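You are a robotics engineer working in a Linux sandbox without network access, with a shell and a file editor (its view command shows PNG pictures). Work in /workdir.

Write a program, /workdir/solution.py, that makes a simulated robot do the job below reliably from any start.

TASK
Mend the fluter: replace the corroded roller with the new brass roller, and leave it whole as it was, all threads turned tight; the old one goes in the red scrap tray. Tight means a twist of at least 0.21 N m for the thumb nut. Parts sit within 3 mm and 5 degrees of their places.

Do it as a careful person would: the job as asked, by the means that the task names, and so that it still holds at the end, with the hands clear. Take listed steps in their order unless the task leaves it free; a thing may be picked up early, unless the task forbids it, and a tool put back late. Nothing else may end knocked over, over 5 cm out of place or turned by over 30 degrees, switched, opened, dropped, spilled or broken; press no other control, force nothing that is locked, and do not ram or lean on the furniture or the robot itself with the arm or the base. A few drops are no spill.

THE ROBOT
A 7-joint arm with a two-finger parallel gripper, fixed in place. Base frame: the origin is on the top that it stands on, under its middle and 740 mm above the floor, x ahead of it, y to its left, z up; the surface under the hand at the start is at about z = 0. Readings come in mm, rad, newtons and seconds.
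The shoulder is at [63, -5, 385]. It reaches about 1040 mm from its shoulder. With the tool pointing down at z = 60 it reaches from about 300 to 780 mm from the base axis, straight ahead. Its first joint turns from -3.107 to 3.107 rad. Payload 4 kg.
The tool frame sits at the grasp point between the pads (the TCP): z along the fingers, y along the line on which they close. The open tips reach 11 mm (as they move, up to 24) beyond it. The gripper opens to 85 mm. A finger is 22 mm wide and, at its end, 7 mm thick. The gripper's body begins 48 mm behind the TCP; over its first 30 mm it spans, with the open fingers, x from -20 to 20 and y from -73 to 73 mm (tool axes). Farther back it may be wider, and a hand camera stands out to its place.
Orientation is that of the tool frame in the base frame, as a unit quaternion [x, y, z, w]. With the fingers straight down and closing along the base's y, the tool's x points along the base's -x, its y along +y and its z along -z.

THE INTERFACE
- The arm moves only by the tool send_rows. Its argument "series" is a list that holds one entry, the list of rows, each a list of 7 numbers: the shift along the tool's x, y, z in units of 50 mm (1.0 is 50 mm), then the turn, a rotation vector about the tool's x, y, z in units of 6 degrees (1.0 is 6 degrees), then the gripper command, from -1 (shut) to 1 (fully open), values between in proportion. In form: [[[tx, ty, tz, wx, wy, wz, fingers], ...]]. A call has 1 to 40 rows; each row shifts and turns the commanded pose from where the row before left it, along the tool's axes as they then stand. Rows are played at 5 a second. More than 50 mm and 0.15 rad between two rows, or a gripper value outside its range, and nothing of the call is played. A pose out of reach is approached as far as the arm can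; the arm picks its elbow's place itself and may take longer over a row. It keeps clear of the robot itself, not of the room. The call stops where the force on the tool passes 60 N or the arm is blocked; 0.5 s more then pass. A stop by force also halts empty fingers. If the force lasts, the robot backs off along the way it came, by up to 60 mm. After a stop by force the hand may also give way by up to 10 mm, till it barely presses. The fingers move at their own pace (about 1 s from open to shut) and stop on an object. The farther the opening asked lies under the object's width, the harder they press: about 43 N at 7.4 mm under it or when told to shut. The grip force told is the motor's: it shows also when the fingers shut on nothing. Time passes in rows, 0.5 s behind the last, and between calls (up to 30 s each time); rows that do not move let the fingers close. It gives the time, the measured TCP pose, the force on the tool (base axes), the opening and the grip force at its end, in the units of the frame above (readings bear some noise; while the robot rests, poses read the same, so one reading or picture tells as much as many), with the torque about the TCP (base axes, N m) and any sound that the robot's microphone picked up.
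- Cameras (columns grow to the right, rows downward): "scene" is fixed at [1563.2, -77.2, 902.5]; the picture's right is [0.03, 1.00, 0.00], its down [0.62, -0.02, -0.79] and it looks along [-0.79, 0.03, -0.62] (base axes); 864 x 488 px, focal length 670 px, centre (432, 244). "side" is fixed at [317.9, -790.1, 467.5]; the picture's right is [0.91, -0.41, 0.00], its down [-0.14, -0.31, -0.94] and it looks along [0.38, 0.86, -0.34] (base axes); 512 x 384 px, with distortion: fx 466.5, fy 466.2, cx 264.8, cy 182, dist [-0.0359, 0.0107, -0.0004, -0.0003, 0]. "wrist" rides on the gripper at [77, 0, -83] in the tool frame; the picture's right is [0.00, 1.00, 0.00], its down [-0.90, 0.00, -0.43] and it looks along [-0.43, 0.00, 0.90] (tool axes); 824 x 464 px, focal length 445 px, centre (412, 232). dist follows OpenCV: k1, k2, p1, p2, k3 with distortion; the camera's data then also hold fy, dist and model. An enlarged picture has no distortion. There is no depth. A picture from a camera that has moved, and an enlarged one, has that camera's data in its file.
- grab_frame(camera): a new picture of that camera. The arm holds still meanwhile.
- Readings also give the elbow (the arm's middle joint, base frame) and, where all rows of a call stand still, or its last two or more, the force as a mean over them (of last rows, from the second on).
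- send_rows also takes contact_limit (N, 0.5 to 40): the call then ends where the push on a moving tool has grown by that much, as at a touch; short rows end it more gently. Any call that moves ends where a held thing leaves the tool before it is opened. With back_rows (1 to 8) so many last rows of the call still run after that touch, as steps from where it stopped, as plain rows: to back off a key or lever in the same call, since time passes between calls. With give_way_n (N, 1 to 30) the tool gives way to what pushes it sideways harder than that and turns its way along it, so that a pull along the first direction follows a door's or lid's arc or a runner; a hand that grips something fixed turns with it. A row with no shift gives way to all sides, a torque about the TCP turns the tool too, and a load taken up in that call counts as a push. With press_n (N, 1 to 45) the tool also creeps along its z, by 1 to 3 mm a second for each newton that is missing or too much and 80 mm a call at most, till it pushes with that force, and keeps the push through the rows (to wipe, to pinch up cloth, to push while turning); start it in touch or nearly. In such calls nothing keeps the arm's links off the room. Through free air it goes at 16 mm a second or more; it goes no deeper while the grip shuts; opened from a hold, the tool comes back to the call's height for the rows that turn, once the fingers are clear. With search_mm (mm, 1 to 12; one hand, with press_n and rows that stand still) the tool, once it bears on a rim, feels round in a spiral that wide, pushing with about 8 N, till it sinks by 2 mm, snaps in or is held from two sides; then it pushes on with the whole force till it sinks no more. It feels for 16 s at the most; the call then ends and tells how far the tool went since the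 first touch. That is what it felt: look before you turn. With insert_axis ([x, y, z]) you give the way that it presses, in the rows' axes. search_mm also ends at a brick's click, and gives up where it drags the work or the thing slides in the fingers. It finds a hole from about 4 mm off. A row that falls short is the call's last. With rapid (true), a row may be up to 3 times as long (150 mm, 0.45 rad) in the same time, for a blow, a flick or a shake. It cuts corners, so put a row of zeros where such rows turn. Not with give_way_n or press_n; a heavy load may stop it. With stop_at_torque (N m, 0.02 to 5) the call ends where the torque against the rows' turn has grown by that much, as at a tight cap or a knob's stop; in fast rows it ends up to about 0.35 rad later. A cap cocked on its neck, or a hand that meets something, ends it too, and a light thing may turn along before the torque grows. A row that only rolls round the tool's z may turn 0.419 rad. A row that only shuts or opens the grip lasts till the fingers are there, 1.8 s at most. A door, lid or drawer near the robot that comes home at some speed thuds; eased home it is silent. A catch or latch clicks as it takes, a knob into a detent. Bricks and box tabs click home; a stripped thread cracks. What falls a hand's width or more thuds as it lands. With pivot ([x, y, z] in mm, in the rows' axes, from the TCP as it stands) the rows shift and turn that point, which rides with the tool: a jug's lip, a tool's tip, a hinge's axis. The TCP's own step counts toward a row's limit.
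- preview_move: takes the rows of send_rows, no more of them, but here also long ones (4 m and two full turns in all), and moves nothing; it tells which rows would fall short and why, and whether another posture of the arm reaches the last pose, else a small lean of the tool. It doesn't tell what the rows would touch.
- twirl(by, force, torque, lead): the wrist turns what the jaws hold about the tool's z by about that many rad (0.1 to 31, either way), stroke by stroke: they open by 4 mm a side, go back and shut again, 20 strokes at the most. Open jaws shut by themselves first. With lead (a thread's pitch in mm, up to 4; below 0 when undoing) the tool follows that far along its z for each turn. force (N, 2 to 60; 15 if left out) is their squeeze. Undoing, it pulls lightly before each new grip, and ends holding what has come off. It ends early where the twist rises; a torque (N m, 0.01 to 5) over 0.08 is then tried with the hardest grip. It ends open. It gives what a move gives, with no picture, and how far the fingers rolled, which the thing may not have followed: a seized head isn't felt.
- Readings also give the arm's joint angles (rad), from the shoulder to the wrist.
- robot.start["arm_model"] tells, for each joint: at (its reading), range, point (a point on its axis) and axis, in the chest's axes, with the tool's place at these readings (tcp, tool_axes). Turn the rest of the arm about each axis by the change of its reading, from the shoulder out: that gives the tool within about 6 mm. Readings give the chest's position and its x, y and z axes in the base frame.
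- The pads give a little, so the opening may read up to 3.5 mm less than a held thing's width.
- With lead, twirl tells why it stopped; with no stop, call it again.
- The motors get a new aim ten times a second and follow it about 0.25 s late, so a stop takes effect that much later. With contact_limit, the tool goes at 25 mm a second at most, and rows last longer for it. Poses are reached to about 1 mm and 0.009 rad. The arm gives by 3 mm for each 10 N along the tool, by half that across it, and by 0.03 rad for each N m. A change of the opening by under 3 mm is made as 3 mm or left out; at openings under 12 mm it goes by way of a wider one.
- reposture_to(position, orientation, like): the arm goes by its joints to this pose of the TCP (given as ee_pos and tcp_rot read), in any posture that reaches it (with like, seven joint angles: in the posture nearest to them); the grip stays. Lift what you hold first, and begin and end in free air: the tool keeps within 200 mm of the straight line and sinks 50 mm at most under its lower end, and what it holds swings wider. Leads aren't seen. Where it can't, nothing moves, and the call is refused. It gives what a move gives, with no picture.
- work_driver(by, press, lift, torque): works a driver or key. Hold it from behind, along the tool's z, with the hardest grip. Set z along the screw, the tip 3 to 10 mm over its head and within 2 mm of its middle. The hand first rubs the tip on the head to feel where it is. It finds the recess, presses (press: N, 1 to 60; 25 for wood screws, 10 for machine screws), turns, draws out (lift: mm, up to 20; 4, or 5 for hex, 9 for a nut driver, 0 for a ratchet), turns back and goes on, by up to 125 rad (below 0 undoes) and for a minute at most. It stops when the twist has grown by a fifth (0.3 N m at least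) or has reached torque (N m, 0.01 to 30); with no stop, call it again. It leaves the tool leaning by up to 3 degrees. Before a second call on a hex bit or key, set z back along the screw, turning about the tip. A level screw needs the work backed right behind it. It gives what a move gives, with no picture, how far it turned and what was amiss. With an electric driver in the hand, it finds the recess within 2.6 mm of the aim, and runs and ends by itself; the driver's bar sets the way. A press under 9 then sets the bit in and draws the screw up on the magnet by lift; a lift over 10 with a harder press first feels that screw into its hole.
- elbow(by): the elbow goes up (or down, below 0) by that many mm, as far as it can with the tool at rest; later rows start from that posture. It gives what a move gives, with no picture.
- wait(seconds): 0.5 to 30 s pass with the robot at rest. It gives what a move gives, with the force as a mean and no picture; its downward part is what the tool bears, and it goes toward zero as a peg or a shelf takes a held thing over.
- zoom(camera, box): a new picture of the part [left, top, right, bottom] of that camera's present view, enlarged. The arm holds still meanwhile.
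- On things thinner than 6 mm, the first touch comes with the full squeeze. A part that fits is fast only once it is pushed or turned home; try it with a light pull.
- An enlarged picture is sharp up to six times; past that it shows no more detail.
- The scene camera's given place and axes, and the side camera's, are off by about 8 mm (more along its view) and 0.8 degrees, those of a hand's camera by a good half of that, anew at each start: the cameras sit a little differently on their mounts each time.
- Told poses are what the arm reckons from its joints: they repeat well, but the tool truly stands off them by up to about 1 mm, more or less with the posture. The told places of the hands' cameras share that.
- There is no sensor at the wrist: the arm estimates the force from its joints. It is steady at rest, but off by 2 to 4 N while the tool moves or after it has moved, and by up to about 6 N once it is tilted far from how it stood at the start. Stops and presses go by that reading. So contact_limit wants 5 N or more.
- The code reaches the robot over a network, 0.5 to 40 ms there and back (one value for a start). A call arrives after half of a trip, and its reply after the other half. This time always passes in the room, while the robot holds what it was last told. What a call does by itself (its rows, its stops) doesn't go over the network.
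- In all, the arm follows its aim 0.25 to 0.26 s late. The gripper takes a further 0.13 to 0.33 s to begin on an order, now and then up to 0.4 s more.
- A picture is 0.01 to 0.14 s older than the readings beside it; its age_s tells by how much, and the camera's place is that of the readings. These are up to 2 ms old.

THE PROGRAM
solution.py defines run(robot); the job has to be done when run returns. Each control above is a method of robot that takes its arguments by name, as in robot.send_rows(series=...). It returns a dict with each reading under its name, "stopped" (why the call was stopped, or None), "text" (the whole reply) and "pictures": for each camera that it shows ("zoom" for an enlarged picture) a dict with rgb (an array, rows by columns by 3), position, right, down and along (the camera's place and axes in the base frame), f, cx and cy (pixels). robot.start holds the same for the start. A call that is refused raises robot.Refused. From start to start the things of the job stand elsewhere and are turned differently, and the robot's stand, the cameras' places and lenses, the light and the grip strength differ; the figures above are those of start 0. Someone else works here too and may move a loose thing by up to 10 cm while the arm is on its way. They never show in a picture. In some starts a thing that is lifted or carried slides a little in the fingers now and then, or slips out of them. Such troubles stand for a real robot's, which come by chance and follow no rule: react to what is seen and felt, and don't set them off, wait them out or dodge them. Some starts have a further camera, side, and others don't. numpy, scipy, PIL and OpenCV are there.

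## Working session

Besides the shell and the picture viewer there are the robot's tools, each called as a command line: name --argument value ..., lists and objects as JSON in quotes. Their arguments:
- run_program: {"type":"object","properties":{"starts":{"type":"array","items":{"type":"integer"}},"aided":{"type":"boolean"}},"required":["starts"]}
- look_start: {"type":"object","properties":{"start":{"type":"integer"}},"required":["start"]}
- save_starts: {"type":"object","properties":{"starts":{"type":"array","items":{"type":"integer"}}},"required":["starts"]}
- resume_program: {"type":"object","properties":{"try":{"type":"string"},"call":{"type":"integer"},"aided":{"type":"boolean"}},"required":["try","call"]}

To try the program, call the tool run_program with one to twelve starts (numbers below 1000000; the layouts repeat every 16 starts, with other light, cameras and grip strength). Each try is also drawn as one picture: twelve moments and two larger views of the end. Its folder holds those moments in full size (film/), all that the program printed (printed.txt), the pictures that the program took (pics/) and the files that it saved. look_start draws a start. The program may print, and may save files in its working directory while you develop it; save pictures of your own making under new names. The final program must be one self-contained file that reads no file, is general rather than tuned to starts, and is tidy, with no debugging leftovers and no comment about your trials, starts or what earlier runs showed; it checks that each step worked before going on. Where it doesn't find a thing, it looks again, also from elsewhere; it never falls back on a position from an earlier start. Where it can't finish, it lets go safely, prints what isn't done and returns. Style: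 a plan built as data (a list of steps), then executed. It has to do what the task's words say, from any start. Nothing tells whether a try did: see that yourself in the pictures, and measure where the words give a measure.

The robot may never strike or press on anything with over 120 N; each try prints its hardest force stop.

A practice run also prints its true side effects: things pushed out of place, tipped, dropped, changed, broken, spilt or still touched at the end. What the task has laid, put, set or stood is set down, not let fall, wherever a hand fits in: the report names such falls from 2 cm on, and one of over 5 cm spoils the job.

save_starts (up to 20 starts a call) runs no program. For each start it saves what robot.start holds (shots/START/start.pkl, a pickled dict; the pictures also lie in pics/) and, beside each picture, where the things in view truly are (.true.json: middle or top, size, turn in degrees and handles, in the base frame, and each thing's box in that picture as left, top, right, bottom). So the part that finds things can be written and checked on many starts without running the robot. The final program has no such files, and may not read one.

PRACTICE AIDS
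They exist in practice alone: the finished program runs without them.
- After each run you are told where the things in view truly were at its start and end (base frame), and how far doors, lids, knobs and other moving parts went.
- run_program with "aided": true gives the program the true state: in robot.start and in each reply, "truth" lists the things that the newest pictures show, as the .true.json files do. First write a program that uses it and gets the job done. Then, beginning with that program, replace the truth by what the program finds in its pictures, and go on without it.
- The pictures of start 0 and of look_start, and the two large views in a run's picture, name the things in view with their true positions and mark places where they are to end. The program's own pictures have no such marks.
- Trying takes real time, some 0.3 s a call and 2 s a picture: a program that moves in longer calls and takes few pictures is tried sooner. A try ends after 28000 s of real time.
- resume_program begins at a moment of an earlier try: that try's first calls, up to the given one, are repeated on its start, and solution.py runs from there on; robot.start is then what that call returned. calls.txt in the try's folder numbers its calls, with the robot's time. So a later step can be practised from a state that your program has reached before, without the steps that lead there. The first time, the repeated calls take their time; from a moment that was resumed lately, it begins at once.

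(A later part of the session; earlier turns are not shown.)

```bash
cd /workdir/dev; cat p3_fit.py p4_bench.py
```

```text
# ----------------------------------------------------------------------------------------------
# Fitting shapes to the edges in pictures
# ----------------------------------------------------------------------------------------------

PIXEL_NOISE = 1.5
FAINTEST_EDGE = 2.5
FEWEST_POINTS = 14


class View:
    """One picture with its camera; for the hand's camera also the tool's pose and the fingers."""

    def __init__(self, picture, mount=None, opening=None):
        rgb = np.ascontiguousarray(picture["rgb"])
        self.f, self.centre = picture["f"], np.array([picture["cx"], picture["cy"]]) - 0.5
        if picture.get("dist") is not None:
            lens = np.array([[self.f, 0, self.centre[0]], [0, picture.get("fy", self.f), self.centre[1]], [0, 0, 1]])
            rgb = cv2.undistort(rgb, lens, np.array(picture["dist"], float), None,
                                np.array([[self.f, 0, self.centre[0]], [0, self.f, self.centre[1]], [0, 0, 1]]))
        self.image = cv2.GaussianBlur(rgb.astype(np.float32), (0, 0), 0.7)
        self.told = told_camera(picture)
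        self.camera, self.tool, self.fingers = self.told, None, None
        self.edge_maps = {}
        if mount is not None:
            self.tool = self.told @ inverse(mount)
            self.fingers = Body("fingers", hand_solids(opening), held=True)

    def halved(self):
        """The view at half the size, in which flutes and knurls close to the camera blur into outlines."""
        small = copy.copy(self)
        small.image = cv2.GaussianBlur(cv2.resize(self.image, None, fx=0.5, fy=0.5, interpolation=cv2.INTER_AREA),
                                       (0, 0), 0.6)
        small.f, small.centre, small.edge_maps = self.f / 2, (self.centre + 0.5) / 2 - 0.5, {}
        return small

    def place_of(self, body):
        return self.tool @ body.pose if body.held else body.pose

    def project(self, points, body_pose=np.eye(4)):
        seen = carry(inverse(self.camera) @ body_pose, points)
        return seen[..., :2] / np.maximum(seen[..., 2:], 1.0) * self.f + self.centre

    def inside(self, pixels, border=3):
        height, width = self.image.shape[:2]
        return ((pixels > border) & (pixels < np.array([width, height]) - 1 - border)).all(axis=-1)

    def colours(self, pixels):
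        pixels = pixels.astype(np.float32)
        return cv2.remap(self.image, pixels[..., 0], pixels[..., 1], cv2.INTER_LINEAR,
                         borderMode=cv2.BORDER_REPLICATE)

    def unhidden(self, points, others):
        """Which points (base frame) lie in the picture and behind none of the bodies."""
        shown = self.inside(self.project(points))
        for other in list(others) + [self.fingers] * (self.fingers is not None):
            to_other = inverse(self.place_of(other))
            shown[shown] = ~other.crosses(carry(to_other, self.camera[:3, 3]), carry(to_other, points[shown]), -0.35)
        return shown

    def outline(self, body, others):
        """The body's visible edge points and directions (its own axes), and their pixels and normals."""
        place = self.place_of(body)
        eye = carry(inverse(place), self.camera[:3, 3])
        points, directions = body.outline(eye, 6.0 * min(length(eye), 400.0) / self.f)
        shown = self.inside(self.project(points, place)) if body is self.fingers else \
            self.unhidden(carry(place, points), [body] + [o for o in others if o is not body])
        points, directions = points[shown], directions[shown]
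        pixels = self.project(points, place)
        along = self.project(points + 0.1 * directions, place) - pixels
        clear = length(along) > 0.025 * self.f / length(points - eye)
        along = along[clear] / length(along[clear])[:, None]
        return points[clear], directions[clear], pixels[clear], along[:, ::-1] * (1, -1)

    def edges_near(self, pixels, normals, reach):
        """For each pixel the offset along its normal to the likeliest edge, and that edge's strength."""
        if len(pixels) == 0:
            return np.zeros(0), np.zeros(0)
        offsets = np.arange(-reach - 1.5, reach + 1.51, 0.5)
        line = pixels[:, None] + offsets[None, :, None] * normals[:, None]
        along = (normals[:, ::-1] * (1, -1))[:, None]
        profile = np.mean([self.colours(line + k * along) for k in (-2, -1, 0, 1, 2)], axis=0)
        slope = length(profile[:, 2:] - profile[:, :-2]) / np.sqrt(3)
        before, here, after = slope[:, :-2], slope[:, 1:-1], slope[:, 2:]
        offsets = offsets[2:-2]
        merit = np.sqrt(np.minimum(here, 30)) * np.exp(-0.5 * (offsets / reach) ** 2)
        merit *= (here >= before) & (here > after) & (here > FAINTEST_EDGE)
        best = np.arange(len(pixels)), merit.argmax(axis=1)
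        fine = 0.25 * (after[best] - before[best]) / np.maximum(2 * here[best] - before[best] - after[best], 1e-3)
        return offsets[best[1]] + np.clip(fine, -0.25, 0.25), here[best] * (merit[best] > 0)

    def support(self, body, others):
        """The share of the body's visible edges that the picture shows; a body all but hidden gets none."""
        _, directions, pixels, normals = self.outline(body, others)
        if len(pixels) < FEWEST_POINTS:
            return 0.0
        offsets, strengths = self.edges_near(pixels, normals, 2.0)
        return float(balanced(directions) @ (np.minimum(strengths / 6, 1) * np.clip(2.2 - np.abs(offsets), 0, 1)))

    def edge_map(self, slack):
        """For each of eight directions, how clear an edge runs that way within slack pixels."""
        if slack not in self.edge_maps:
            dx, dy = (cv2.Sobel(self.image, cv2.CV_32F, *order, scale=0.25) for order in ((1, 0), (0, 1)))
            xx, yy, xy = (dx * dx).mean(axis=2), (dy * dy).mean(axis=2), (dx * dy).mean(axis=2)
            strength, direction = np.sqrt(xx + yy), 0.5 * np.arctan2(-2 * xy, yy - xx)
            clearness = strength ** 2 / (strength ** 2 + 12.0 ** 2)
            window = cv2.getStructuringElement(cv2.MORPH_ELLIPSE, (2 * slack + 1,) * 2)
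            maps = [cv2.dilate(clearness * np.clip(5 * np.cos(2 * (direction - k * np.pi / 8)) - 3.6, 0, 1), window)
                    for k in range(8)]
            self.edge_maps[slack] = np.pad(maps, ((0, 0), (1, 1), (1, 1)), constant_values=0.3).astype(np.float32)
        return self.edge_maps[slack]

    def likeness(self, points, directions, places, slack):
        """For each place (base frame), how well the picture shows the edge points there."""
        maps, weights, scores = self.edge_map(slack), balanced(directions), []
        for first in range(0, len(places), 4000):
            seen = (inverse(self.camera) @ places[first:first + 4000]).astype(np.float32)
            x, y, z = (seen[:, :3, :3] @ points.T.astype(np.float32) + seen[:, :3, 3:]).transpose(1, 0, 2)
            dx, dy, dz = (seen[:, :3, :3] @ directions.T.astype(np.float32)).transpose(1, 0, 2)
            x, y = x / np.maximum(z, 1), y / np.maximum(z, 1)
            slot = np.rint(np.arctan2(dy - y * dz, dx - x * dz) * (8 / np.pi)).astype(int) % 8
            columns = np.clip(x * self.f + (self.centre[0] + 1.5), 0, maps.shape[2] - 1).astype(int)
            rows = np.clip(y * self.f + (self.centre[1] + 1.5), 0, maps.shape[1] - 1).astype(int)
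            scores.append(maps[slot, rows, columns] @ weights)
        return np.concatenate(scores)

    def slack_for(self, place, step):
        """The pixels that half a step of a search makes at that place."""
        return int(np.clip(round(0.5 * step * self.f / length(place[:3, 3] - self.camera[:3, 3])), 1, 12))


def balanced(directions):
    """Weights that let the edges along a body count as much as those across it."""
    along = np.abs(directions[:, 0]) > 0.7
    weights = 1 / (np.where(along, along.sum(), (~along).sum()) + 4.0)
    return weights / weights.sum()


def told_camera(picture):
    matrix = np.eye(4)
    axes = np.column_stack([picture["right"], picture["down"], picture["along"]])
    matrix[:3, :3] = Rotation.from_matrix(axes).as_matrix()
    matrix[:3, 3] = picture["position"]
    return matrix


def leverage(frame, points, pulls):
    """How the residuals change as the frame moves and turns in its own axes with the points fixed to it."""
    points, pulls = carry(inverse(frame), points), pulls @ frame[:3, :3]
    return np.hstack([pulls, np.cross(points, pulls)])


def fit(views, loose, others, reaches=(6, 4, 2.5, 2), mount_error=None, fingers=False):
    """Moves the loose bodies, given as {body: (expected pose, spread of its six freedoms)}, onto the edges.

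    With mount_error, the hand camera's error on its mount is fitted too, and returned.
    """
    calibrating = mount_error is not None
    slots = {body: slice(6 * k, 6 * k + 6) for k, body in enumerate(loose)}
    spreads = [spread for _, spread in loose.values()]
    slack = {view: np.eye(4) for view in views}
    if calibrating:
        spreads += [[5, 5, 5, 0.01, 0.01, 0.01]] + [[0.3, 0.3, 0.3, 1e-3, 1e-3, 1e-3]] * len(views)
        slots.update({key: slice(6 * k, 6 * k + 6) for k, key in enumerate(["mount", *views], len(loose))})
    stiffness = 1 / np.concatenate(spreads).astype(float) ** 2
    for reach in reaches:
        matches = []
        for view in views:
            for body in list(loose) + [view.fingers] * fingers:
                points, _, pixels, normals = view.outline(body, others)
                offsets, strengths = view.edges_near(pixels, normals, reach)
                weights = np.minimum(strengths / 10, 1)
                matches.append((view, body, points, normals, (pixels * normals).sum(1) + offsets, weights))
        for _ in range(4):
            drift = [change_from(expected, body.pose) for body, (expected, _) in loose.items()]
            if calibrating:
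                drift += [change_from(np.eye(4), m) for m in (mount_error, *slack.values())]
            normal, push = np.diag(stiffness), -stiffness * np.concatenate(drift)
            for view, body, points, normals, targets, weights in matches:
                place = view.place_of(body) if body.held else slack[view] @ body.pose
                points = carry(place, points)
                pixels = view.project(points)
                misses = (pixels * normals).sum(1) - targets
                depths = carry(inverse(view.camera), points)[:, 2:]
                outward = ((pixels - view.centre) * normals).sum(1, keepdims=True)
                pulls = np.hstack([view.f * normals, -outward]) / depths @ view.camera[:3, :3].T
                slopes = np.zeros((len(points), len(stiffness)))
                if body in slots:
                    slopes[:, slots[body]] = leverage(place, points, pulls)
                if calibrating:
                    slopes[:, slots["mount"]] = -leverage(view.camera, points, pulls)
                    slopes[:, slots[view]] = leverage(slack[view], points, pulls) * (not body.held)
                trust = weights / (1 + (misses / (0.35 * reach)) ** 2) ** 2 / PIXEL_NOISE ** 2
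                normal += slopes.T @ (slopes * trust[:, None])
                push -= slopes.T @ (misses * trust)
            change = np.linalg.solve(normal, push)
            for body in loose:
                body.pose = nudged(body.pose, change[slots[body]])
            if calibrating:
                mount_error = nudged(mount_error, change[slots["mount"]])
                for view in views:
                    slack[view] = nudged(slack[view], change[slots[view]])
                    view.camera = view.told @ mount_error
    return mount_error


def grid(*axes):
    """Poses for all combinations of the values given for x, y, z and the turns about them."""
    values = np.stack(np.meshgrid(*axes, indexing="ij"), axis=-1).reshape(-1, 6).astype(float)
    poses = np.tile(np.eye(4), (len(values), 1, 1))
    poses[:, :3, :3], poses[:, :3, 3] = Rotation.from_rotvec(values[:, 3:]).as_matrix(), values[:, :3]
    return poses


def span(reach, step):
    count = int(round(reach / step))
    return step * np.arange(-count, count + 1)


def peaks(poses, scores, points, apart, count):
    """The best poses, no two of which put the points at nearly the same places."""
    order = np.argsort(-scores)[:3000]
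    corners = points[:: max(1, len(points) // 8)]
    places = corners @ poses[order, :3, :3].transpose(0, 2, 1) + poses[order, None, :3, 3]
    found = []
    while len(order) and len(found) < count:
        found.append(poses[order[0]])
        other = length(places - places[0]).max(axis=1) > apart
        order, places = order[other], places[other]
    return found


def locate(view, body, others, reach, spread, step=1.5):
    """Searches round the body's pose, so far in each freedom, and fits it. Returns the support."""
    start = body.pose
    points, directions, _, _ = view.outline(body, others)
    if len(points) < FEWEST_POINTS:
        return 0.0
    steps = [step] * 3 + [step / max(length(points).max(), 30.0)] * 3
    poses = start @ grid(*[span(*pair) for pair in zip(reach, steps)])
    places = view.tool @ poses if body.held else poses
    scores = view.likeness(points, directions, places, view.slack_for(view.place_of(body), step))
    scores -= 0.002 * length(poses[:, :3, 3] - start[:3, 3])
    results = []
    for candidate in [start] + peaks(poses, scores, points, 1.5 * step, 5):
        body.pose = candidate
        fit([view], {body: (candidate, spread)}, others, (4, 2.5, 2))
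        results.append((view.support(body, others), body.pose))
    support, body.pose = max(results, key=lambda result: result[0])
    return support


def sightings(view, body, spots, yaws, step, count):
    """The likeliest poses of the body, lying level at one of the spots and turned by one of the yaws."""
    points, directions = body.outline(np.array([0, 0, 1e4]), 2.0)
    level = np.flatnonzero(np.abs(directions[:, 2]) < 0.9)
    level = level[::max(1, len(level) // 70)]
    points, directions = points[level], directions[level]
    spots = spots[view.inside(view.project(spots))]
    if len(spots) == 0:
        return []
    poses = np.tile(grid(0, 0, 0, 0, 0, yaws), (len(spots), 1, 1))
    poses[:, :3, 3] = np.repeat(spots, len(yaws), axis=0)
    slack = view.slack_for(flat(*np.median(spots, axis=0)), 1.4 * step)
    clutter = view.likeness(points, np.cross(directions, (0, 0, 1)), poses, slack)
    return peaks(poses, view.likeness(points, directions, poses, slack) - 0.7 * clutter, points, 4 * step, count)


def spots_round(centre, reach, step):
    return grid(span(reach, step), span(reach, step), 0, 0, 0, 0)[:, :3, 3] + centre

# ----------------------------------------------------------------------------------------------
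# The bench: what stands where, as far as the cameras have shown it
# ----------------------------------------------------------------------------------------------

TRAVEL_HEIGHT = 165.0
HOVER = 60.0
CLEARLY_SEEN = 0.68
BARELY_SEEN = 0.5

# below: how far the origin lies under the TCP when held; lying: its height over a surface that it lies on;
# twins: turns that leave the shape as it is; yaws: the directions to be told apart in a search.
Kind = namedtuple("Kind", "solids below width opening lying twins yaws")
LEANS = [pose(turn=(np.radians(lean), 0, 0)) for lean in span(24, 6)]
HALF_TURN, FULL_TURN = np.radians(np.arange(0, 180, 4)), np.radians(np.arange(0, 360, 4))
NUT = Kind(nut_solids(), 12, 29.4, 42, 14, [flat(0, 0, 0, yaw) for yaw in FULL_TURN[::3]], [0.0])
YOKE = Kind(yoke_solids(), 8, 54, 70, 21.5, [pose()], HALF_TURN)
ROLLER = Kind(roller_solids(), 13, 25.4, 40, 13, LEANS, HALF_TURN)
KNOB_ROLLER = Kind(roller_solids(knob=True), 13, 25.4, 40, 15, LEANS, FULL_TURN)
TRAY = Kind(tray_solids(), None, None, None, 0, [], HALF_TURN)

# on: the thing that it belongs to; looks: the heights over it from which it is looked at, the last of which
# clears its rim; slack: how far along and across a part may lie from its middle.
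Seat = namedtuple("Seat", "on place looks slack")
YOKE_TOP, NUT_TIGHT, NUT_FREE = 99.0, 113.0, 121.0
SEATS = {
    "knob-side stud": Seat("frame", pose(*STUDS[0], NUT_FREE), (32,), (3, 3)),
    "far stud": Seat("frame", pose(*STUDS[1], NUT_FREE), (32,), (3, 3)),
    "top of the frame": Seat("frame", pose(0, 0, YOKE_TOP), (30,), (3, 3)),
    "upper bearings": Seat("frame", pose(0, 0, 72), (45,), (3.5, 3)),
    "lower bearings": Seat("frame", pose(0, 0, 46), (65,), (3.5, 3)),
    "scrap tray": Seat("tray", pose(0, 0, 17), (35,), (28, 32)),
    "bars": Seat("board", pose(*BARS, 34.5), (25,), (20, 12)),
    "spare's cradle": Seat("board", pose(*CRADLES["new"], 33), (28,), (9, 4)),
    "left cradle": Seat("board", pose(*CRADLES["left"], 33), (28,), (9, 4)),
    "right cradle": Seat("board", pose(*CRADLES["right"], 33), (28,), (9, 4)),
    "knob-side mat": Seat("board", pose(45, 105, MAT + NUT.lying), (20,), (30, 30)),
    "far mat": Seat("board", pose(-45, 105, MAT + NUT.lying), (20,), (30, 30)),
}

# Each part's kind, its seat at the start, and where it can be laid aside.
PARTS = {
    "knob-side nut": (NUT, "knob-side stud", "knob-side mat"),
    "far nut": (NUT, "far stud", "far mat"),
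    "yoke": (YOKE, "top of the frame", "bars"),
    "top roller": (KNOB_ROLLER, "upper bearings", "left cradle"),
    "corroded roller": (ROLLER, "lower bearings", "right cradle"),
    "brass roller": (ROLLER, "spare's cradle", "spare's cradle"),
}


class Part(Body):
    """A loose thing. It is missed when it has proved not to be at its pose."""

    def __init__(self, name, kind, seat=None, rest=None):
        super().__init__(name, kind.solids)
        self.kind, self.seat, self.rest = kind, seat, rest
        self.missed = False


class Bench:
    def __init__(self, robot, arm):
        self.robot, self.arm = robot, arm
        self.board, self.frame = Body("board", board_solids()), Body("frame", frame_solids())
        self.tray = Part("tray", TRAY)
        self.parts = [Part(name, *data) for name, data in PARTS.items()]
        self.bodies = [self.board, self.frame, self.tray] + self.parts
        self.named = {body.name: body for body in self.bodies}
        self.mounts, self.mount_error = [], np.eye(4)
        self.lay_out(np.eye(4))

    def lay_out(self, board):
        """Assumes everything in its seat on a board at that pose."""
        self.board.pose = self.frame.pose = board
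        self.tray.pose, self.tray.missed = board @ pose(170, -105, MAT), True
        for part in self.parts:
            part.pose = raised(self.seat_pose(part.seat), (NUT_TIGHT - NUT_FREE) * (part.kind is NUT))

    def seat_pose(self, seat):
        return self.named[SEATS[seat].on].pose @ SEATS[seat].place

    def sits(self, part, seat):
        """Whether the part, as last seen, lies in the seat."""
        ends = [(0, 0, 0)] if part.kind is NUT else [(-45, 0, 0), (45, 0, 0)]
        seen = carry(inverse(self.seat_pose(seat)) @ part.pose, ends)
        if part.kind is not KNOB_ROLLER:
            seen = seen[np.argsort(seen[:, 0])]
        return not part.held and (np.abs(seen - ends) < (*SEATS[seat].slack, 10)).all()

    def whole(self):
        """The board with the fluter on it as one body."""
        whole = joined("whole", [self.board, self.frame]
                       + [part for part in self.parts if part.seat and SEATS[part.seat].on == "frame"])
        whole.pose = self.board.pose
        return whole

    def known(self):
        return [body for body in self.bodies if not getattr(body, "missed", False)]

    def look(self):
        """A picture of the hand's camera, taken once the arm has come to rest."""
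        self.arm.rest()
        picture = self.robot.grab_frame(camera="wrist")["pictures"]["wrist"]
        self.mounts.append(change_from(np.eye(4), inverse(self.arm.pose) @ told_camera(picture)))
        view = View(picture, nudged(np.eye(4), np.median(self.mounts, axis=0)), self.arm.width)
        view.camera = view.told @ self.mount_error
        return view

    # The board and the hand's camera

    def board_guesses(self, camera):
        """Poses of the board that a fixed camera suggests, the likeliest first."""
        view = View(self.robot.grab_frame(camera=camera)["pictures"][camera])
        spots = spots_round(self.arm.shoulder * (1, 1, 0), 900, 10)
        spots = spots[view.inside(view.project(spots + (0, 0, 75)))]
        red, green, blue = view.colours(view.project(spots + (0, 0, 75))[None])[0].T
        spots = spots[(green > 1.15 * red + 3) & (green > 0.95 * blue)]
        mat, whole = Body("mat", [block(0, 0, 0, MAT, *MAT_SIZE)]), self.whole()
        guesses = []
        for found in sightings(view, mat, spots, np.radians(np.arange(0, 180, 2)), 14, 4):
            for turn in (0, np.pi):
                whole.pose = found @ flat(0, 0, 0, turn) @ pose(0, -MAT_MIDDLE)
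                fit([view], {whole: (whole.pose, (30, 30, 15, 0.02, 0.02, 0.1))}, [], (12, 8, 5, 3, 2))
                guesses.append((view.support(whole, []), flat(*whole.pose[:2, 3], 0, yaw_of(whole.pose))))
        return [guess for _, guess in sorted(guesses, key=lambda guess: -guess[0])]

    def survey(self, guess):
        """Measures the board near the guess, and with it how the hand's camera sits on its mount."""
        self.lay_out(guess)
        whole = self.whole()
        self.arm.travel(guess @ hand_at(0, -90, 340, -np.pi / 2), 340)
        view = self.look()
        locate(view, view.fingers, [], (12, 12, 12, 0, 0, 0), (5, 5, 5, 0.003, 0.003, 0.003))
        mount = inverse(view.tool) @ view.told
        self.mount_error = self.mount_error @ inverse(mount) @ inverse(view.fingers.pose) @ mount
        view.camera, view.fingers.pose = view.told @ self.mount_error, np.eye(4)
        if locate(view, whole, [], (60, 60, 0, 0, 0, 0.08), (10, 10, 3, 0.005, 0.005, 0.03), 4) < 0.6:
            return False
        whole.pose = flat(*whole.pose[:2, 3], 0, yaw_of(whole.pose))
        views = [view]
        along = 0.0 if abs(self.arm.wrist_turn(whole.pose)) < np.pi / 2 else np.pi
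        for station, opening in ((hand_at(0, 0, 220, -np.pi / 2), FULL_OPENING), (hand_at(0, 0, 200, along), 44)):
            self.arm.opening = opening
            self.arm.move(whole.pose @ station)
            views.append(self.look())
        self.mount_error = fit(views, {whole: (whole.pose, (5, 5, 0.1, 1e-4, 1e-4, 0.02))}, [],
                               (10, 7, 5, 3, 2.5, 2), self.mount_error, fingers=True)
        if np.mean([view.support(whole, []) for view in views]) < CLEARLY_SEEN:
            return False
        self.lay_out(flat(*whole.pose[:2, 3], 0, yaw_of(whole.pose)))
        self.spot(self.tray, views[0], 220)
        return True

    # Loose things

    def follow_frame(self, view):
        """The frame has a little play between its stops, and takes what sits in it along."""
        before = self.frame.pose
        if len(view.outline(self.frame, self.known())[0]) > 60:
            fit([view], {self.frame: (before, (0.4, 0.4, 0.05, 3e-4, 3e-4, 0.004))}, self.known(), (4, 2.5, 2))
        for part in self.parts:
            if not part.held and part.seat and SEATS[part.seat].on == "frame":
                part.pose = self.frame.pose @ inverse(before) @ part.pose

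    def settle(self, thing, view, reach=10):
        """Fits a thing that lies near its pose. Returns the support."""
        turn = 0.0 if thing.kind is NUT else reach / 100
        return locate(view, thing, self.known(), (reach, reach, 0, 0, 0, turn), (3, 3, 0.2, 0.002, 0.002, 0.05))

    def overlaps(self, thing):
        """Whether the thing's pose is taken by another one."""
        return any(length(other.pose[:3, 3] - thing.pose[:3, 3]) < 14 for other in self.parts
                   if other is not thing and not other.held and not other.missed)

    def spot(self, thing, view, reach):
        """Searches one view for a thing that is not where it was. Returns the support."""
        before, results = thing.pose, []
        spots = spots_round(np.append(before[:2, 3], MAT + thing.kind.lying), reach, 4)
        spots = spots[carry(inverse(self.board.pose), spots)[:, 1] < 175]
        guesses = sightings(view, thing, spots, yaw_of(before) + np.array(thing.kind.yaws), 4, 8)
        for guess in [before] + guesses:
            if thing.kind is not KNOB_ROLLER and abs(wrap(yaw_of(guess) - yaw_of(before))) > np.pi / 2:
                guess = guess @ flat(0, 0, 0, np.pi)
            thing.pose = guess
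            support = self.settle(thing, view, 4)
            results.append((support * (not self.overlaps(thing)), thing.pose))
        support, found = max(results, key=lambda result: result[0])
        thing.missed = support < BARELY_SEEN
        thing.pose = before if thing.missed else found
        return support

    def lookouts(self, thing):
        """Poses from which the surroundings of the thing's last place are seen."""
        x, y, _ = carry(inverse(self.board.pose), thing.pose[:3, 3])
        return [self.board.pose @ hand_at(x, min(y, 60) - 20, 290, -np.pi / 2)] \
            + [self.board.pose @ hand_at(x, min(y, 100), 290, yaw) for yaw in (0, np.pi)]

    def measure_held(self, part, view):
        """Fits the part in the fingers. Returns whether it has slid there."""
        view, expected = view.halved(), part.pose
        fit([view], {part: (expected, (0.6, 0.3, 0.3, 0.003, 0.005, 0.003))}, [], (3, 2.5, 2))
        firm, firm_support = part.pose, view.support(part, [])
        if locate(view, part, [], (9, 0, 9, 0, 0.25, 0), (2, 0.5, 2, 0.003, 0.04, 0.003)) > firm_support + 0.12:
            return True
        part.pose = firm
        return False

    def relief(self, without):
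        return Relief(self.board.pose, [body for body in self.known() if body is not without and not body.held])

    def awkwardness(self, relief, hand, opening):
        """What speaks against having the hand there: things in its way, a far reach, a wrung wrist, a lean."""
        clash = np.clip(relief.depth_of(carry(hand, hand_undersides(opening))) + 1, 0, 4).sum()
        return clash + max(0.0, length(self.arm.stretch(hand)) - LONGEST_STRETCH + 6) \
            + 0.3 * abs(self.arm.wrist_turn(hand)) + 4 * length(hand[:2, 2])
```

```bash
cd /workdir/dev; cat p5_job.py hooks.py build.py rs.py lib.py
```

```text
# ----------------------------------------------------------------------------------------------
# The steps
# ----------------------------------------------------------------------------------------------

THREAD_PITCH = 1.25
STROKE = 5.0
STROKE_RISE = THREAD_PITCH * STROKE / (2 * np.pi)
TIGHTENING_TORQUE = 0.33
RELEASE = 7.0
ATTEMPTS = 5


class Job:
    """Each step starts from what it finds, so that it can be tried again after a mishap."""

    def __init__(self, robot):
        self.robot = robot
        self.arm = Arm(robot)
        self.bench = Bench(robot, self.arm)

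    @property
    def held(self):
        return next((part for part in self.bench.parts if part.held), None)

    # Finding, taking and putting

    def best_grasp(self, part):
        """The tool's pose for taking the part, and the part's pose in the tool then."""
        grips = [pose(z=part.kind.below, turn=(0, 0, turn)) @ FINGERS_DOWN for turn in (0, np.pi)]
        choices = [(part.pose @ twin @ grip, inverse(grip)) for twin in part.kind.twins for grip in grips]
        relief = self.bench.relief(part)
        return min(choices, key=lambda choice: self.bench.awkwardness(relief, choice[0], part.kind.opening))

    def inspect(self, thing):
        """Looks at the thing from close above its pose. Returns how well it shows there."""
        if thing is self.bench.tray:
            along = 0.0 if abs(wrap(yaw_of(self.arm.aim) - yaw_of(thing.pose))) < np.pi / 2 else np.pi
            beside = self.bench.board.pose[:3, 1] * 95
            self.arm.travel(pose(*beside) @ thing.pose @ hand_at(0, 0, 175, along) @ pose(30), TRAVEL_HEIGHT)
        else:
            self.arm.opening = thing.kind.opening
            self.arm.travel(raised(self.best_grasp(thing)[0], HOVER), TRAVEL_HEIGHT)
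        view = self.bench.look()
        self.bench.follow_frame(view)
        return self.bench.settle(thing, view)

    def find(self, thing):
        """Brings the hand over the thing and measures its pose, searching where it is not at its last one."""
        last, doubtful = thing.pose, []
        for lookout in [None] * (not thing.missed) + self.bench.lookouts(thing):
            if lookout is not None:
                thing.pose = last
                self.arm.travel(lookout, TRAVEL_HEIGHT)
                if self.bench.spot(thing, self.bench.look(), 150) < BARELY_SEEN:
                    continue
            doubtful.append((self.inspect(thing), thing.pose))
            if doubtful[-1][0] > CLEARLY_SEEN:
                break
        else:
            support, thing.pose = max(doubtful + [(0, last)], key=lambda sighting: sighting[0])
            thing.missed = support < BARELY_SEEN or self.inspect(thing) < BARELY_SEEN
            if thing.missed:
                raise Trouble("the %s is not to be seen" % thing.name)
        if thing.seat and not self.bench.sits(thing, thing.seat):
            thing.seat = None

    def reach_for(self, part):
        """Brings the open fingers round the part. Returns its pose in the tool."""
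        grasp, in_hand = self.best_grasp(part)
        self.arm.travel(raised(grasp, 35), TRAVEL_HEIGHT)
        if self.arm.feel(grasp, 4.0, free=True) and self.arm.pose[2, 3] > grasp[2, 3] + 2.5:
            part.missed = True
            raise Trouble("the fingers met something on their way to the %s" % part.name)
        return in_hand

    def close_on(self, part, opening=0.0):
        self.arm.grip(opening)
        if not self.is_gripped(part):
            part.missed = True
            raise Trouble("the %s is not between the fingers" % part.name)

    def is_gripped(self, part):
        return abs(self.arm.width - part.kind.width) < 3 and self.arm.reading["gripper_force"] > 8

    def lift(self, part, in_hand):
        """Draws the gripped part out of its seat, gently at first."""
        clear = SEATS[part.seat].looks[-1] if part.seat else 20
        part.held, part.pose = True, in_hand
        self.arm.move(raised(self.arm.aim, 20), 4.0, free=False)
        self.arm.rise(max(self.arm.aim[2, 3] + clear - 20, TRAVEL_HEIGHT), 12.0)
        if not self.is_gripped(part):
            raise Trouble("the %s slipped out of the fingers" % part.name)

    def take(self, part):
        in_hand = self.reach_for(part)
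        self.close_on(part)
        self.lift(part, in_hand)

    def best_release(self, part, seat):
        """The tool's pose that brings the held part into the seat."""
        shifts = grid(span(10, 10), span(10, 5), 0, 0, 0, 0) if SEATS[seat].on == "tray" else [pose()]
        relief = self.bench.relief(part)
        choices = [(self.bench.seat_pose(seat) @ shift @ twin @ inverse(part.pose), 0.05 * length(shift[:3, 3]))
                   for shift in shifts for twin in part.kind.twins]
        return min(choices, key=lambda c: self.bench.awkwardness(relief, c[0], part.kind.width + RELEASE) + c[1])[0]

    def lower(self, part, seat):
        """Lowers the held part into the seat. Returns whether it went all the way down."""
        if SEATS[seat].on == "tray":
            self.find(self.bench.tray)
        self.arm.travel(raised(self.best_release(part, seat), SEATS[seat].looks[-1]), TRAVEL_HEIGHT)
        view = self.bench.look()
        if not self.is_gripped(part):
            raise Trouble("the %s slipped out of the fingers" % part.name)
        self.bench.measure_held(part, view)
        if SEATS[seat].on == "frame":
            self.bench.follow_frame(view)
        goal = self.best_release(part, seat)
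        tolerance = 2.3 if part.kind is NUT else 4.0
        self.arm.move(raised(goal, SEATS[seat].looks[-1] - 5), 5.0)
        for x, y in ((0, 0), (1.2, 0), (-1.2, 0), (0, 1.2), (0, -1.2), (2.4, 0), (-2.4, 0)):
            shifted = goal @ pose(x, y)
            if x or y:
                self.arm.move(raised(shifted, self.arm.aim[2, 3] + 2 - shifted[2, 3]), 2.0, free=False)
            self.arm.feel(raised(shifted, -4), 1.5)
            if self.arm.pose[2, 3] - goal[2, 3] < tolerance:
                return True
        return False

    def let_go(self, part, seat):
        self.arm.grip(part.kind.width + RELEASE)
        place = self.bench.seat_pose(seat)
        place[:2, 3] = (self.arm.pose @ part.pose)[:2, 3]
        part.held, part.seat, part.pose = False, seat, place
        self.arm.move(self.arm.within_reach(self.arm.aim @ pose(z=-30)), 10.0)

    def put(self, part, seat):
        for _ in range(2):
            if self.lower(part, seat):
                return self.let_go(part, seat)
            self.arm.rise(TRAVEL_HEIGHT, 10.0)
        raise Trouble("the %s does not go into the %s" % (part.name, seat))

    def recover(self):
        """Leaves the hand empty and clear of the work; a part that is still held is laid aside."""
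        part = self.held
        if part is not None:
            self.arm.rest()
            if self.is_gripped(part):
                self.lower(part, part.rest)
                self.let_go(part, part.rest)
            else:
                part.held = False
                fallen = self.arm.pose @ part.pose
                near = part.seat and length(self.bench.seat_pose(part.seat)[:2, 3] - fallen[:2, 3]) < 10
                height = self.bench.seat_pose(part.seat)[2, 3] if near else MAT + part.kind.lying
                part.pose = flat(*fallen[:2, 3], height, yaw_of(fallen))
        self.arm.grip(min(self.arm.width + 10, FULL_OPENING))
        self.arm.rise(TRAVEL_HEIGHT, 10.0)

    # Threads

    def wind(self, to):
        """Turns the hand round its axis, so that the wrist has room for a stroke."""
        self.arm.roll(self.arm.wrist_turn() - to)

    def comes_off(self):
        """Tries the gripped nut with a light pull."""
        start, height = self.arm.aim, self.arm.pose[2, 3]
        self.arm.move(raised(start, 3), 1.0, free=False)
        if self.arm.pose[2, 3] - height > 2:
            return True
        self.arm.move(start, 1.5, free=False)
        return False

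    # Steps of the plan

    def survey(self):
        self.arm.opening = FULL_OPENING
        self.arm.rise(340)
        for camera in [name for name in ("scene", "side") if name in self.robot.start["pictures"]]:
            if any(self.bench.survey(guess) for guess in self.bench.board_guesses(camera)[:3]):
                return
        raise Trouble("the fluter is not to be seen")

    def move(self, name, seat):
        part = self.bench.named[name]
        for _ in range(3):
            if not part.held:
                self.find(part)
                if self.bench.sits(part, seat):
                    part.seat = seat
                    return
                self.take(part)
            self.put(part, seat)
        raise Trouble("the %s does not stay in the %s" % (name, seat))

    def unscrew(self, name):
        nut = self.bench.named[name]
        self.find(nut)
        if nut.seat is None or SEATS[nut.seat].on != "frame":
            return
        in_hand = self.reach_for(nut)
        for _ in range(14):
            self.wind(-STROKE / 2)
            self.close_on(nut)
            self.arm.roll(-STROKE, -STROKE_RISE)
            nut.pose = raised(nut.pose, min(STROKE_RISE, NUT_FREE - nut.pose[2, 3]))
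            if nut.pose[2, 3] > NUT_FREE - 0.5 and self.comes_off():
                return self.lift(nut, in_hand)
            self.arm.grip(NUT.opening)
            self.keep_level(nut)
        raise Trouble("the %s does not come off" % name)

    def keep_level(self, nut):
        rise = nut.pose[2, 3] + NUT.below - self.arm.aim[2, 3]
        if abs(rise) > 0.7:
            self.arm.move(raised(self.arm.aim, rise), free=False)

    def tighten(self, name, stud):
        nut = self.bench.named[name]
        if nut.missed or nut.seat != stud:
            self.move(name, stud)
        self.reach_for(nut)
        while nut.pose[2, 3] > NUT_TIGHT + 1.5:
            self.wind(STROKE / 2)
            self.close_on(nut, NUT.width - 3.4)
            turned = self.arm.roll(STROKE, STROKE_RISE + 0.3, stop_at_torque=0.36)
            nut.pose = raised(nut.pose, -STROKE_RISE)
            self.arm.grip(NUT.opening)
            self.keep_level(nut)
            if not turned:
                break
        for _ in range(4):
            self.arm.adopt(self.robot.twirl(by=15, force=15, lead=THREAD_PITCH, torque=TIGHTENING_TORQUE))
            self.arm.opening = NUT.opening
            if self.arm.reading["stopped"]:
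                break
        tight = "rose to the torque" in (self.arm.reading["stopped"] or "")
        nut.pose = raised(nut.pose, NUT_TIGHT - nut.pose[2, 3])
        self.arm.rest()
        self.arm.move(raised(self.arm.aim, 30), 10.0)
        self.find(nut)
        if not tight or nut.seat != stud:
            raise Trouble("the %s is not tight" % name)

    def withdraw(self):
        self.arm.travel(self.bench.board.pose @ hand_at(0, -90, 340, -np.pi / 2), 340)

    def attempt(self, action, *things):
        """Does one step, recovering from mishaps. Returns None, or what kept it from being done."""
        trouble = None
        for _ in range(ATTEMPTS):
            try:
                if trouble is not None:
                    self.recover()
                action(self, *things)
                return None
            except (Trouble, self.robot.Refused) as mishap:
                trouble = mishap
        return trouble


# ----------------------------------------------------------------------------------------------
# The plan
# ----------------------------------------------------------------------------------------------

PLAN = [
    (Job.survey,),
    (Job.unscrew, "knob-side nut"),
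    (Job.move, "knob-side nut", "knob-side mat"),
    (Job.unscrew, "far nut"),
    (Job.move, "far nut", "far mat"),
    (Job.move, "yoke", "bars"),
    (Job.move, "top roller", "left cradle"),
    (Job.move, "corroded roller", "scrap tray"),
    (Job.move, "brass roller", "lower bearings"),
    (Job.move, "top roller", "upper bearings"),
    (Job.move, "yoke", "top of the frame"),
    (Job.move, "knob-side nut", "knob-side stud"),
    (Job.tighten, "knob-side nut", "knob-side stud"),
    (Job.move, "far nut", "far stud"),
    (Job.tighten, "far nut", "far stud"),
    (Job.withdraw,),
]


def run(robot):
    job = Job(robot)
    for number, step in enumerate(PLAN):
        trouble = job.attempt(*step)
        if trouble is not None:
            job.attempt(Job.recover)
            print("Stopped: %s. Not done:" % trouble)
            for action, *things in PLAN[number:]:
                print("  %s %s" % (action.__name__, ": ".join(things)))
            return
    print("The fluter is mended, and the corroded roller lies in the scrap tray.")

# ---------------- development hooks (not part of the final program) ----------------
import pickle, time, traceback
_D = dict(job=None, n=0, truth=None, calls=0)
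_TN = {'yoke': 'green yoke', 'top roller': 'top roller', 'corroded roller': 'corroded roller', 'brass roller': 'new brass roller',
       'tray': 'red scrap tray', 'frame': 'fluter frame', 'knob-side nut': 'thumb nut', 'far nut': 'thumb nut'}
_OFF = {'yoke': (0, 0, -10.75), 'top roller': (9.5, 0, 0), 'tray': (0, 0, 13), 'frame': (0, 0, 60), 'knob-side nut': (0, 0, -7), 'far nut': (0, 0, -7)}
def _r(v, d=1): return [round(float(x), d) for x in v]
def _log(*x):
    print('%4d %6.1f' % (_D['calls'], _D['job'].arm.reading['clock']), *x, flush=True)
def _loc(m):
    m = inverse(_D['job'].bench.board.pose) @ m
    return _r([*m[:3, 3], np.degrees(yaw_of(m)), np.degrees(np.arcsin(np.clip(m[2, 0], -1, 1)))])
def _err(b):
    j = _D['job']; p = j.arm.pose @ b.pose if b.held else b.pose
    ts = [t for t in (_D['truth'] or []) if t['name'] == _TN[b.name] and 'centre' in t]
    if not ts: return ''
    c = carry(p, _OFF.get(b.name, (0, 0, 0)))
    t = min(ts, key=lambda t: length(c - t['centre']))
    e = j.bench.board.pose[:3, :3].T @ (c - t['centre'])
    return 'ERR %s yaw %.1f tilt %s' % (_r(e), np.degrees(wrap(2 * (yaw_of(p) - np.radians(t['yaw']))) / 2), t.get('tilt'))
class _Spy:
    def __init__(s, robot): s._r = robot; s.start = robot.start; s.Refused = robot.Refused
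    def __getattr__(s, name):
        f = getattr(s._r, name)
        def g(**k):
            r = f(**k); _D['calls'] += 1
            if r.get('pictures') and 'truth' in r: _D['truth'] = r['truth']
            if name == 'twirl': _log('   twirl', r['text'][r['text'].find('fingers rolled'):].replace('\n', ' | ')[:200], r['ee_pos'])
            elif r.get('stopped') and 'changed by as much' not in r['stopped']: _log('   STOP', r['stopped'][:140], r['ft_force'])
            elif 'out of reach' in r['text']: _log('   REACH', [l for l in r['text'].split('\n') if 'out of reach' in l])
            if 'sound' in r['text']: _log('   SOUND', [l for l in r['text'].split('\n') if 'sound' in l])
            return r
        return g
def _wrap(cls, name, after=None, before=None):
    f = getattr(cls, name)
    def g(self, *a, **k):
        if before: before(self, *a, **k)
        try: r = f(self, *a, **k)
        except Trouble as e:
            if not getattr(e, 'told', 0): _log('!! TROUBLE in', name, e, _loc(_D['job'].arm.pose), _D['job'].arm.width); e.told = 1
            raise
        if after: after(self, r, *a, **k)
        return r
    g.__name__ = name; setattr(cls, name, g)
def _state():
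    j = _D['job']; b = j.bench
    return dict(bodies={x.name: {k: v for k, v in x.__dict__.items() if k in ('pose', 'held', 'seat', 'missed')} for x in b.bodies}, mounts=list(b.mounts), mount_error=b.mount_error,
                aim=j.arm.aim, opening=j.arm.opening, doubt=j.arm.doubt, tool=j.arm.pose, width=j.arm.width, truth=_D['truth'], step=_D.get('step'))
_STATES = {}
def _save():
    _STATES[_D['calls']] = copy.deepcopy(_state()); pickle.dump(_STATES, open('states.pkl', 'wb'))
_wrap(Bench, 'look', lambda s, r: _save())
_wrap(Bench, 'survey', lambda s, r, g: _log('survey', r, _r([*s.board.pose[:2, 3], np.degrees(yaw_of(s.board.pose))]), 'E', _r(change_from(np.eye(4), s.mount_error) * [1, 1, 1, 1e3, 1e3, 1e3]), _err(s.frame)))
_wrap(Bench, 'spot', lambda s, r, t, *a: _log('  spot', t.name, '%.2f' % r, _loc(t.pose), _err(t)))
_wrap(Job, 'inspect', lambda s, r, t: _log('  inspect', t.name, '%.2f' % r, _loc(t.pose), _err(t), '| F', _loc(s.bench.frame.pose)[:4], _err(s.bench.frame)[:30]))
_wrap(Bench, 'measure_held', lambda s, r, p, v: _log('  held', p.name, 'SLID' if r else 'firm', '%.2f' % v.halved().support(p, []), _r([*p.pose[:3, 3], np.degrees(np.arcsin(p.pose[2, 0]))]), _err(p)))
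_wrap(Arm, 'feel', lambda s, r, *a, **k: _log('    feel', r, _loc(s.pose), 'goal z %.1f' % a[0][2, 3], s.reading['ft_force']))
_wrap(Job, 'close_on', lambda s, r, p, *a: _log('    grip', s.arm.width, s.arm.reading['gripper_force'], _loc(s.arm.pose)) if p.kind is not NUT or p.seat is None or SEATS[p.seat].on != 'frame' else 0)
_wrap(Job, 'comes_off', lambda s, r: _log('    comes_off', r, _loc(s.arm.pose)))
_wrap(Job, 'lower', lambda s, r, p, seat: _log('  lower', p.name, seat, r, '| F', _loc(s.bench.frame.pose)[:4], _err(s.bench.frame)[:30]))
for _n in ('find', 'lift', 'put', 'reach_for', 'recover'): _wrap(Job, _n)
_init = Job.__init__
def _job_init(self, robot):
    _init(self, robot); _D['job'] = self
    if RESUME:
        st = pickle.loads(RESUME); _D['calls'] = RESUME_CALL
        for n, d in st['bodies'].items(): self.bench.named[n].__dict__.update(d)
        self.bench.mounts, self.bench.mount_error = st['mounts'], st['mount_error']
        self.arm.aim, self.arm.opening, self.arm.doubt = st['aim'], st['opening'], st['doubt']
        del PLAN[:st['step']]; _D['step'] = st['step'] - 1
Job.__init__ = _job_init
_attempt = Job.attempt
def _job_attempt(self, action, *things):
    _D['step'] = _D.get('step', -1) + 1
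    _log('STEP', _D['step'], action.__name__, *things); _save()
    r = _attempt(self, action, *things)
    if r is not None: _log('!! FAILED', r)
    return r
Job.attempt = _job_attempt
_run = run
def run(robot):
    _D['truth'] = robot.start.get('truth')
    _run(_Spy(robot)); _log('END')
import glob,sys,pickle,os
d=os.path.dirname(os.path.abspath(__file__))
s='\n'.join(open(f).read().strip('\n')+'\n\n' for f in sorted(glob.glob(d+'/p[0-9]_*.py'))).rstrip('\n')+'\n'
a=sys.argv[1:]
if a[:1]!=['final']:
    if len(a)>=2 and a[0]!='-':
        st=pickle.load(open(f'{d}/../runs/{a[0]}/states.pkl','rb'))[int(a[1])]
        s+=f'RESUME={pickle.dumps(st)!r}\nRESUME_CALL={a[1]}\n'
    else: s+='RESUME=None\n'
    s+=open(d+'/hooks.py').read()
    if len(a)>=3: s+=open(a[2]).read()
compile(s,'solution.py','exec')
open(d+'/../solution.py','w').write(s); print(len(s.split('\n')),'lines')
# replay saved states offline
from lib import *
import pickle,json,types
class FakeRobot:
    class Refused(Exception): pass
    def __init__(s): s.start=pickle.load(open('/workdir/shots/0/start.pkl','rb'))
def states(run): return pickle.load(open(f'/workdir/runs/{run}/states.pkl','rb'))
def picture(run,call):
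    calls=[int(l.split()[0]) for l in open(f'/workdir/runs/{run}/calls.txt') if 'grab_frame' in l]
    fs=sorted((f for f in glob.glob(f'/workdir/runs/{run}/pics/*.json') if 'true' not in f and not os.path.basename(f).startswith('000')),key=lambda f:int(os.path.basename(f).split('_')[0]))
    if call not in calls: raise IndexError
    f=fs[calls.index(call)-len(calls)]; p=json.load(open(f))
    p['rgb']=cv2.imread(f[:-4]+'png')[...,::-1]; return p
def restore(run,call,S=None):
    st=(S or states(run))[call]; j=Job(FakeRobot()); b=j.bench
    for n,d in st['bodies'].items(): b.named[n].__dict__.update(copy.deepcopy(d))
    b.mounts,b.mount_error=st['mounts'],st['mount_error']; j.arm.aim=st['aim']
    j.arm.reading=dict(j.arm.reading,ee_pos=st['tool'][:3,3],tcp_rot=Rotation.from_matrix(st['tool'][:3,:3]).as_quat(),width=st['width'])
    try:
        v=View(picture(run,call),nudged(np.eye(4),np.median(b.mounts,axis=0)),st['width']); v.camera=v.told@b.mount_error
    except IndexError: v=None
    return j,v,st
TN={'yoke':'green yoke','top roller':'top roller','corroded roller':'corroded roller','brass roller':'new brass roller','tray':'red scrap tray','frame':'fluter frame','knob-side nut':'thumb nut','far nut':'thumb nut'}
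OFF={'yoke':(0,0,-10.75),'top roller':(9.5,0,0),'tray':(0,0,13),'frame':(0,0,60),'knob-side nut':(0,0,-7),'far nut':(0,0,-7)}
def true_pose(st,b):
    ts=[t for t in st['truth'] or [] if t['name']==TN[b.name] and 'centre' in t]
    if not ts: return None
    p=st['tool']@b.pose if b.held else b.pose
    t=min(ts,key=lambda t:length(p[:3,3]-t['centre']))
    return flat(*t['centre'],np.radians(t['yaw']))@pose(*-np.array(OFF.get(b.name,(0,0,0))))
import sys,os,glob
_d=os.path.dirname(os.path.abspath(__file__))
for _f in sorted(glob.glob(_d+'/p[0-9]_*.py')): exec(compile(open(_f).read(),_f,'exec'))
from ld import ld,sheet
np.set_printoptions(suppress=True,linewidth=170,precision=2)
def draw(view,bodies,others,sc=1,reach=2):
    im=cv2.resize(np.clip(view.image,0,255).astype(np.uint8),None,fx=sc,fy=sc,interpolation=cv2.INTER_CUBIC)
    for b in bodies:
        _,_,px,n=view.outline(b,others); o,s=view.edges_near(px,n,reach)
        for p,oo,ss in zip(px,o,s):
            c=(0,255,255) if ss>0 and abs(oo)<1.5 else (255,0,255)
            cv2.circle(im,tuple(int(round(x)) for x in ((p+0.5)*sc-0.5)*16),16,c,-1,cv2.LINE_AA,4)
    return im
```

```bash
cd /workdir; sed -n 1,12p runs/014_start10/printed.txt | cut -c1-190; grep -n "STEP 7" -A28 runs/014_start10/printed.txt | cut -c1-190; ls runs/014_start10 runs/014_start10/pics | head -30
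```

```text
   0    0.0 STEP 0 survey
  11   16.5   spot tray 0.78 [-0.7, -10.4, 9.0, 1.7, -0.0] ERR [-209.9, 86.5, 0.0] yaw 15.7 tilt 0
  11   16.5 survey True [601.1, -6.5, 134.9] E [-1.0, 0.4, -7.3, 2.0, 1.5, -0.1] ERR [0.3, -0.4, 0.0] yaw -0.1 tilt 0
  11   16.5 STEP 1 unscrew knob-side nut
  14   21.5   inspect knob-side nut 0.95 [55.2, -16.9, 113.0, -0.1, 0.0] ERR [0.3, -0.4, 0.0] yaw -0.2 tilt 0 | F [0.0, 0.0, 0.0, -0.1] ERR [0.3, -0.4, 0.0] yaw -0.2 
  16   24.7     feel False [55.4, -16.9, 124.4, -132.0, -0.1] goal z 125.0 [1.1, 0.0, -0.9]
  48  117.9     comes_off True [55.3, -17.1, 137.7, 13.4, -0.1]
  50  120.1 STEP 2 move knob-side nut knob-side mat
  54  126.9   held knob-side nut SLID 0.94 [0.5, -0.5, 13.8, 0.1] ERR [0.7, 0.1, -0.4] yaw 61.2 tilt 0
  56  130.8     feel False [44.8, 105.9, 36.9, -143.9, 0.2] goal z 32.8 [-0.1, -0.3, 4.1]
  56  130.8   lower knob-side nut knob-side mat True | F [0.0, 0.0, 0.0, -0.1] ERR [0.3, -0.4, 0.0] yaw -0.2 
  61  136.3   inspect knob-side nut 0.92 [44.9, 105.0, 23.0, -0.0, -0.0] ERR [0.1, -0.1, -0.0] yaw 24.9 tilt 0 | F [0.3, -0.4, 0.0, -0.1] ERR [0.6, -0.8, 0.0] yaw -0.2 
40: 166  339.3 STEP 7 move corroded roller scrap tray
41- 171  344.1   inspect corroded roller 0.77 [0.3, -0.2, 46.0, 0.0, 0.0] ERR [0.6, -0.5, 0.0] yaw -0.1 tilt 13 | F [0.1, -0.5, 0.0, -0.0] ERR [0.3, -0.9, 0.0] yaw -0.1 
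42- 173  347.6     feel False [0.3, -0.2, 58.7, -179.9, 0.0] goal z 59.0 [0.4, -0.8, 0.5]
43- 174  349.1     grip 25.2 32.7 [0.3, -0.1, 59.0, -179.9, 0.0]
44- 180  355.1   inspect tray 0.73 [-2.9, -1.4, 9.0, 0.0, 0.0] ERR [-212.0, 95.5, 0.0] yaw 13.9 tilt 0 | F [0.1, -0.8, 0.0, 0.1] ERR [0.4, -1.1, 0.0] yaw 0.0 t
45- 183  358.5 !! TROUBLE in lower the arm does not reach far enough [-3.7, -8.9, 83.1, 179.5, 0.3] 25.6
46- 190  366.1   held corroded roller SLID 0.44 [-3.1, -0.1, 3.9, 14.1] ERR [0.2, -0.3, 5.5] yaw -1.0 tilt 30
47- 192  369.5     feel True [221.0, 94.8, 54.6, -179.8, -14.3] goal z 32.0 [-0.1, 0.9, -0.8]
48- 194  372.1     feel True [219.8, 94.9, 52.0, -179.8, -14.2] goal z 31.8 [-0.4, 0.1, -3.5]
49- 196  374.6     feel True [221.9, 94.9, 51.4, -179.8, -14.2] goal z 32.3 [-0.6, -0.2, -2.9]
50- 198  377.6     feel True [221.6, 95.4, 50.9, 179.9, -14.3] goal z 32.0 [-0.2, 0.8, -2.2]
51- 200  380.0     feel True [221.1, 94.7, 50.9, -179.6, -14.2] goal z 32.0 [-0.6, -1.1, -3.0]
52- 202  382.3     feel True [219.5, 95.0, 51.0, -179.9, -14.2] goal z 31.5 [0.4, -0.3, -2.5]
53- 204  384.9     feel True [223.8, 95.1, 50.3, -179.8, -14.2] goal z 32.6 [-0.9, 0.0, -2.4]
54- 204  384.9   lower corroded roller right cradle False | F [0.1, -0.8, 0.0, 0.1] ERR [0.4, -1.1, 0.0] yaw 0.0 t
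55- 212  394.2   inspect corroded roller 0.86 [228.8, 95.4, 33.0, -0.3, 0.0] ERR [0.1, -0.1, -0.0] yaw -0.4 tilt 13 | F [0.1, -0.8, 0.0, 0.1] ERR [0.4, -1.1, 0.0] yaw 0.0 t
56- 214  397.5     feel False [228.9, 94.9, 45.8, 179.6, 0.2] goal z 46.0 [0.1, 0.3, 0.4]
57- 215  398.8     grip 25.6 33.0 [228.2, 95.4, 45.6, 179.6, 0.1]
58- 221  405.9   inspect tray 0.80 [-4.1, 9.5, 9.0, 0.5, -0.0] ERR [-213.2, 106.4, 0.0] yaw 14.4 tilt 0 | F [0.2, -0.6, 0.0, 0.4] ERR [0.4, -0.9, 0.0] yaw 0.3 t
59- 224  409.6 !! TROUBLE in lower the arm does not reach far enough [0.1, 29.6, 54.4, -179.4, -1.0] 25.2
60- 230  416.4   held corroded roller firm 0.28 [-0.1, 0.1, 13.0, 0.0] ERR [-1.9, -0.2, -35.9] yaw -0.0 tilt 6
61- 232  422.1     feel False [225.3, 95.6, 41.1, -179.9, 0.3] goal z 42.0 [-0.2, 0.0, -2.7]
62- 232  422.1   lower corroded roller right cradle True | F [0.2, -0.6, 0.0, 0.4] ERR [0.4, -0.9, 0.0] yaw 0.3 t
63- 239  430.2   inspect corroded roller 0.89 [227.7, 94.8, 33.0, 0.4, 0.0] ERR [0.4, -0.7, 0.0] yaw 0.3 tilt 4 | F [0.2, -0.6, 0.0, 0.4] ERR [0.4, -0.9, 0.0] yaw 0.3 t
64- 241  433.7     feel False [228.2, 94.8, 45.5, -179.6, 0.0] goal z 46.0 [0.3, 0.0, -0.1]
65- 242  435.4     grip 25.6 32.6 [228.1, 94.9, 45.4, -179.7, 0.0]
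66- 248  442.4   inspect tray 0.79 [-4.1, 8.1, 9.0, 0.5, -0.0] ERR [-213.2, 105.0, 0.0] yaw 14.4 tilt 0 | F [0.4, -0.7, 0.0, 0.5] ERR [0.7, -1.0, 0.0] yaw 0.4 t
67- 251  445.8 !! TROUBLE in lower the arm does not reach far enough [-0.9, 27.2, 63.9, -179.3, -0.3] 23.1
68- 257  452.7   held corroded roller firm 0.39 [0.2, 0.1, 13.0, -0.0] ERR [-3.4, 0.4, -37.4] yaw -0.2 tilt 38
runs/014_start10:
calls.txt
film
film.png
pics
printed.txt
solution.py
states.pkl

runs/014_start10/pics:
000_scene.json
000_scene.png
000_side.json
000_side.png
000_wrist.json
000_wrist.png
002_scene.json
002_scene.png
006_wrist.json
006_wrist.png
009_wrist.json
009_wrist.png
013_wrist.json
013_wrist.png
017_wrist.json
017_wrist.png
074_wrist.json
074_wrist.png
082_wrist.json
082_wrist.png
```

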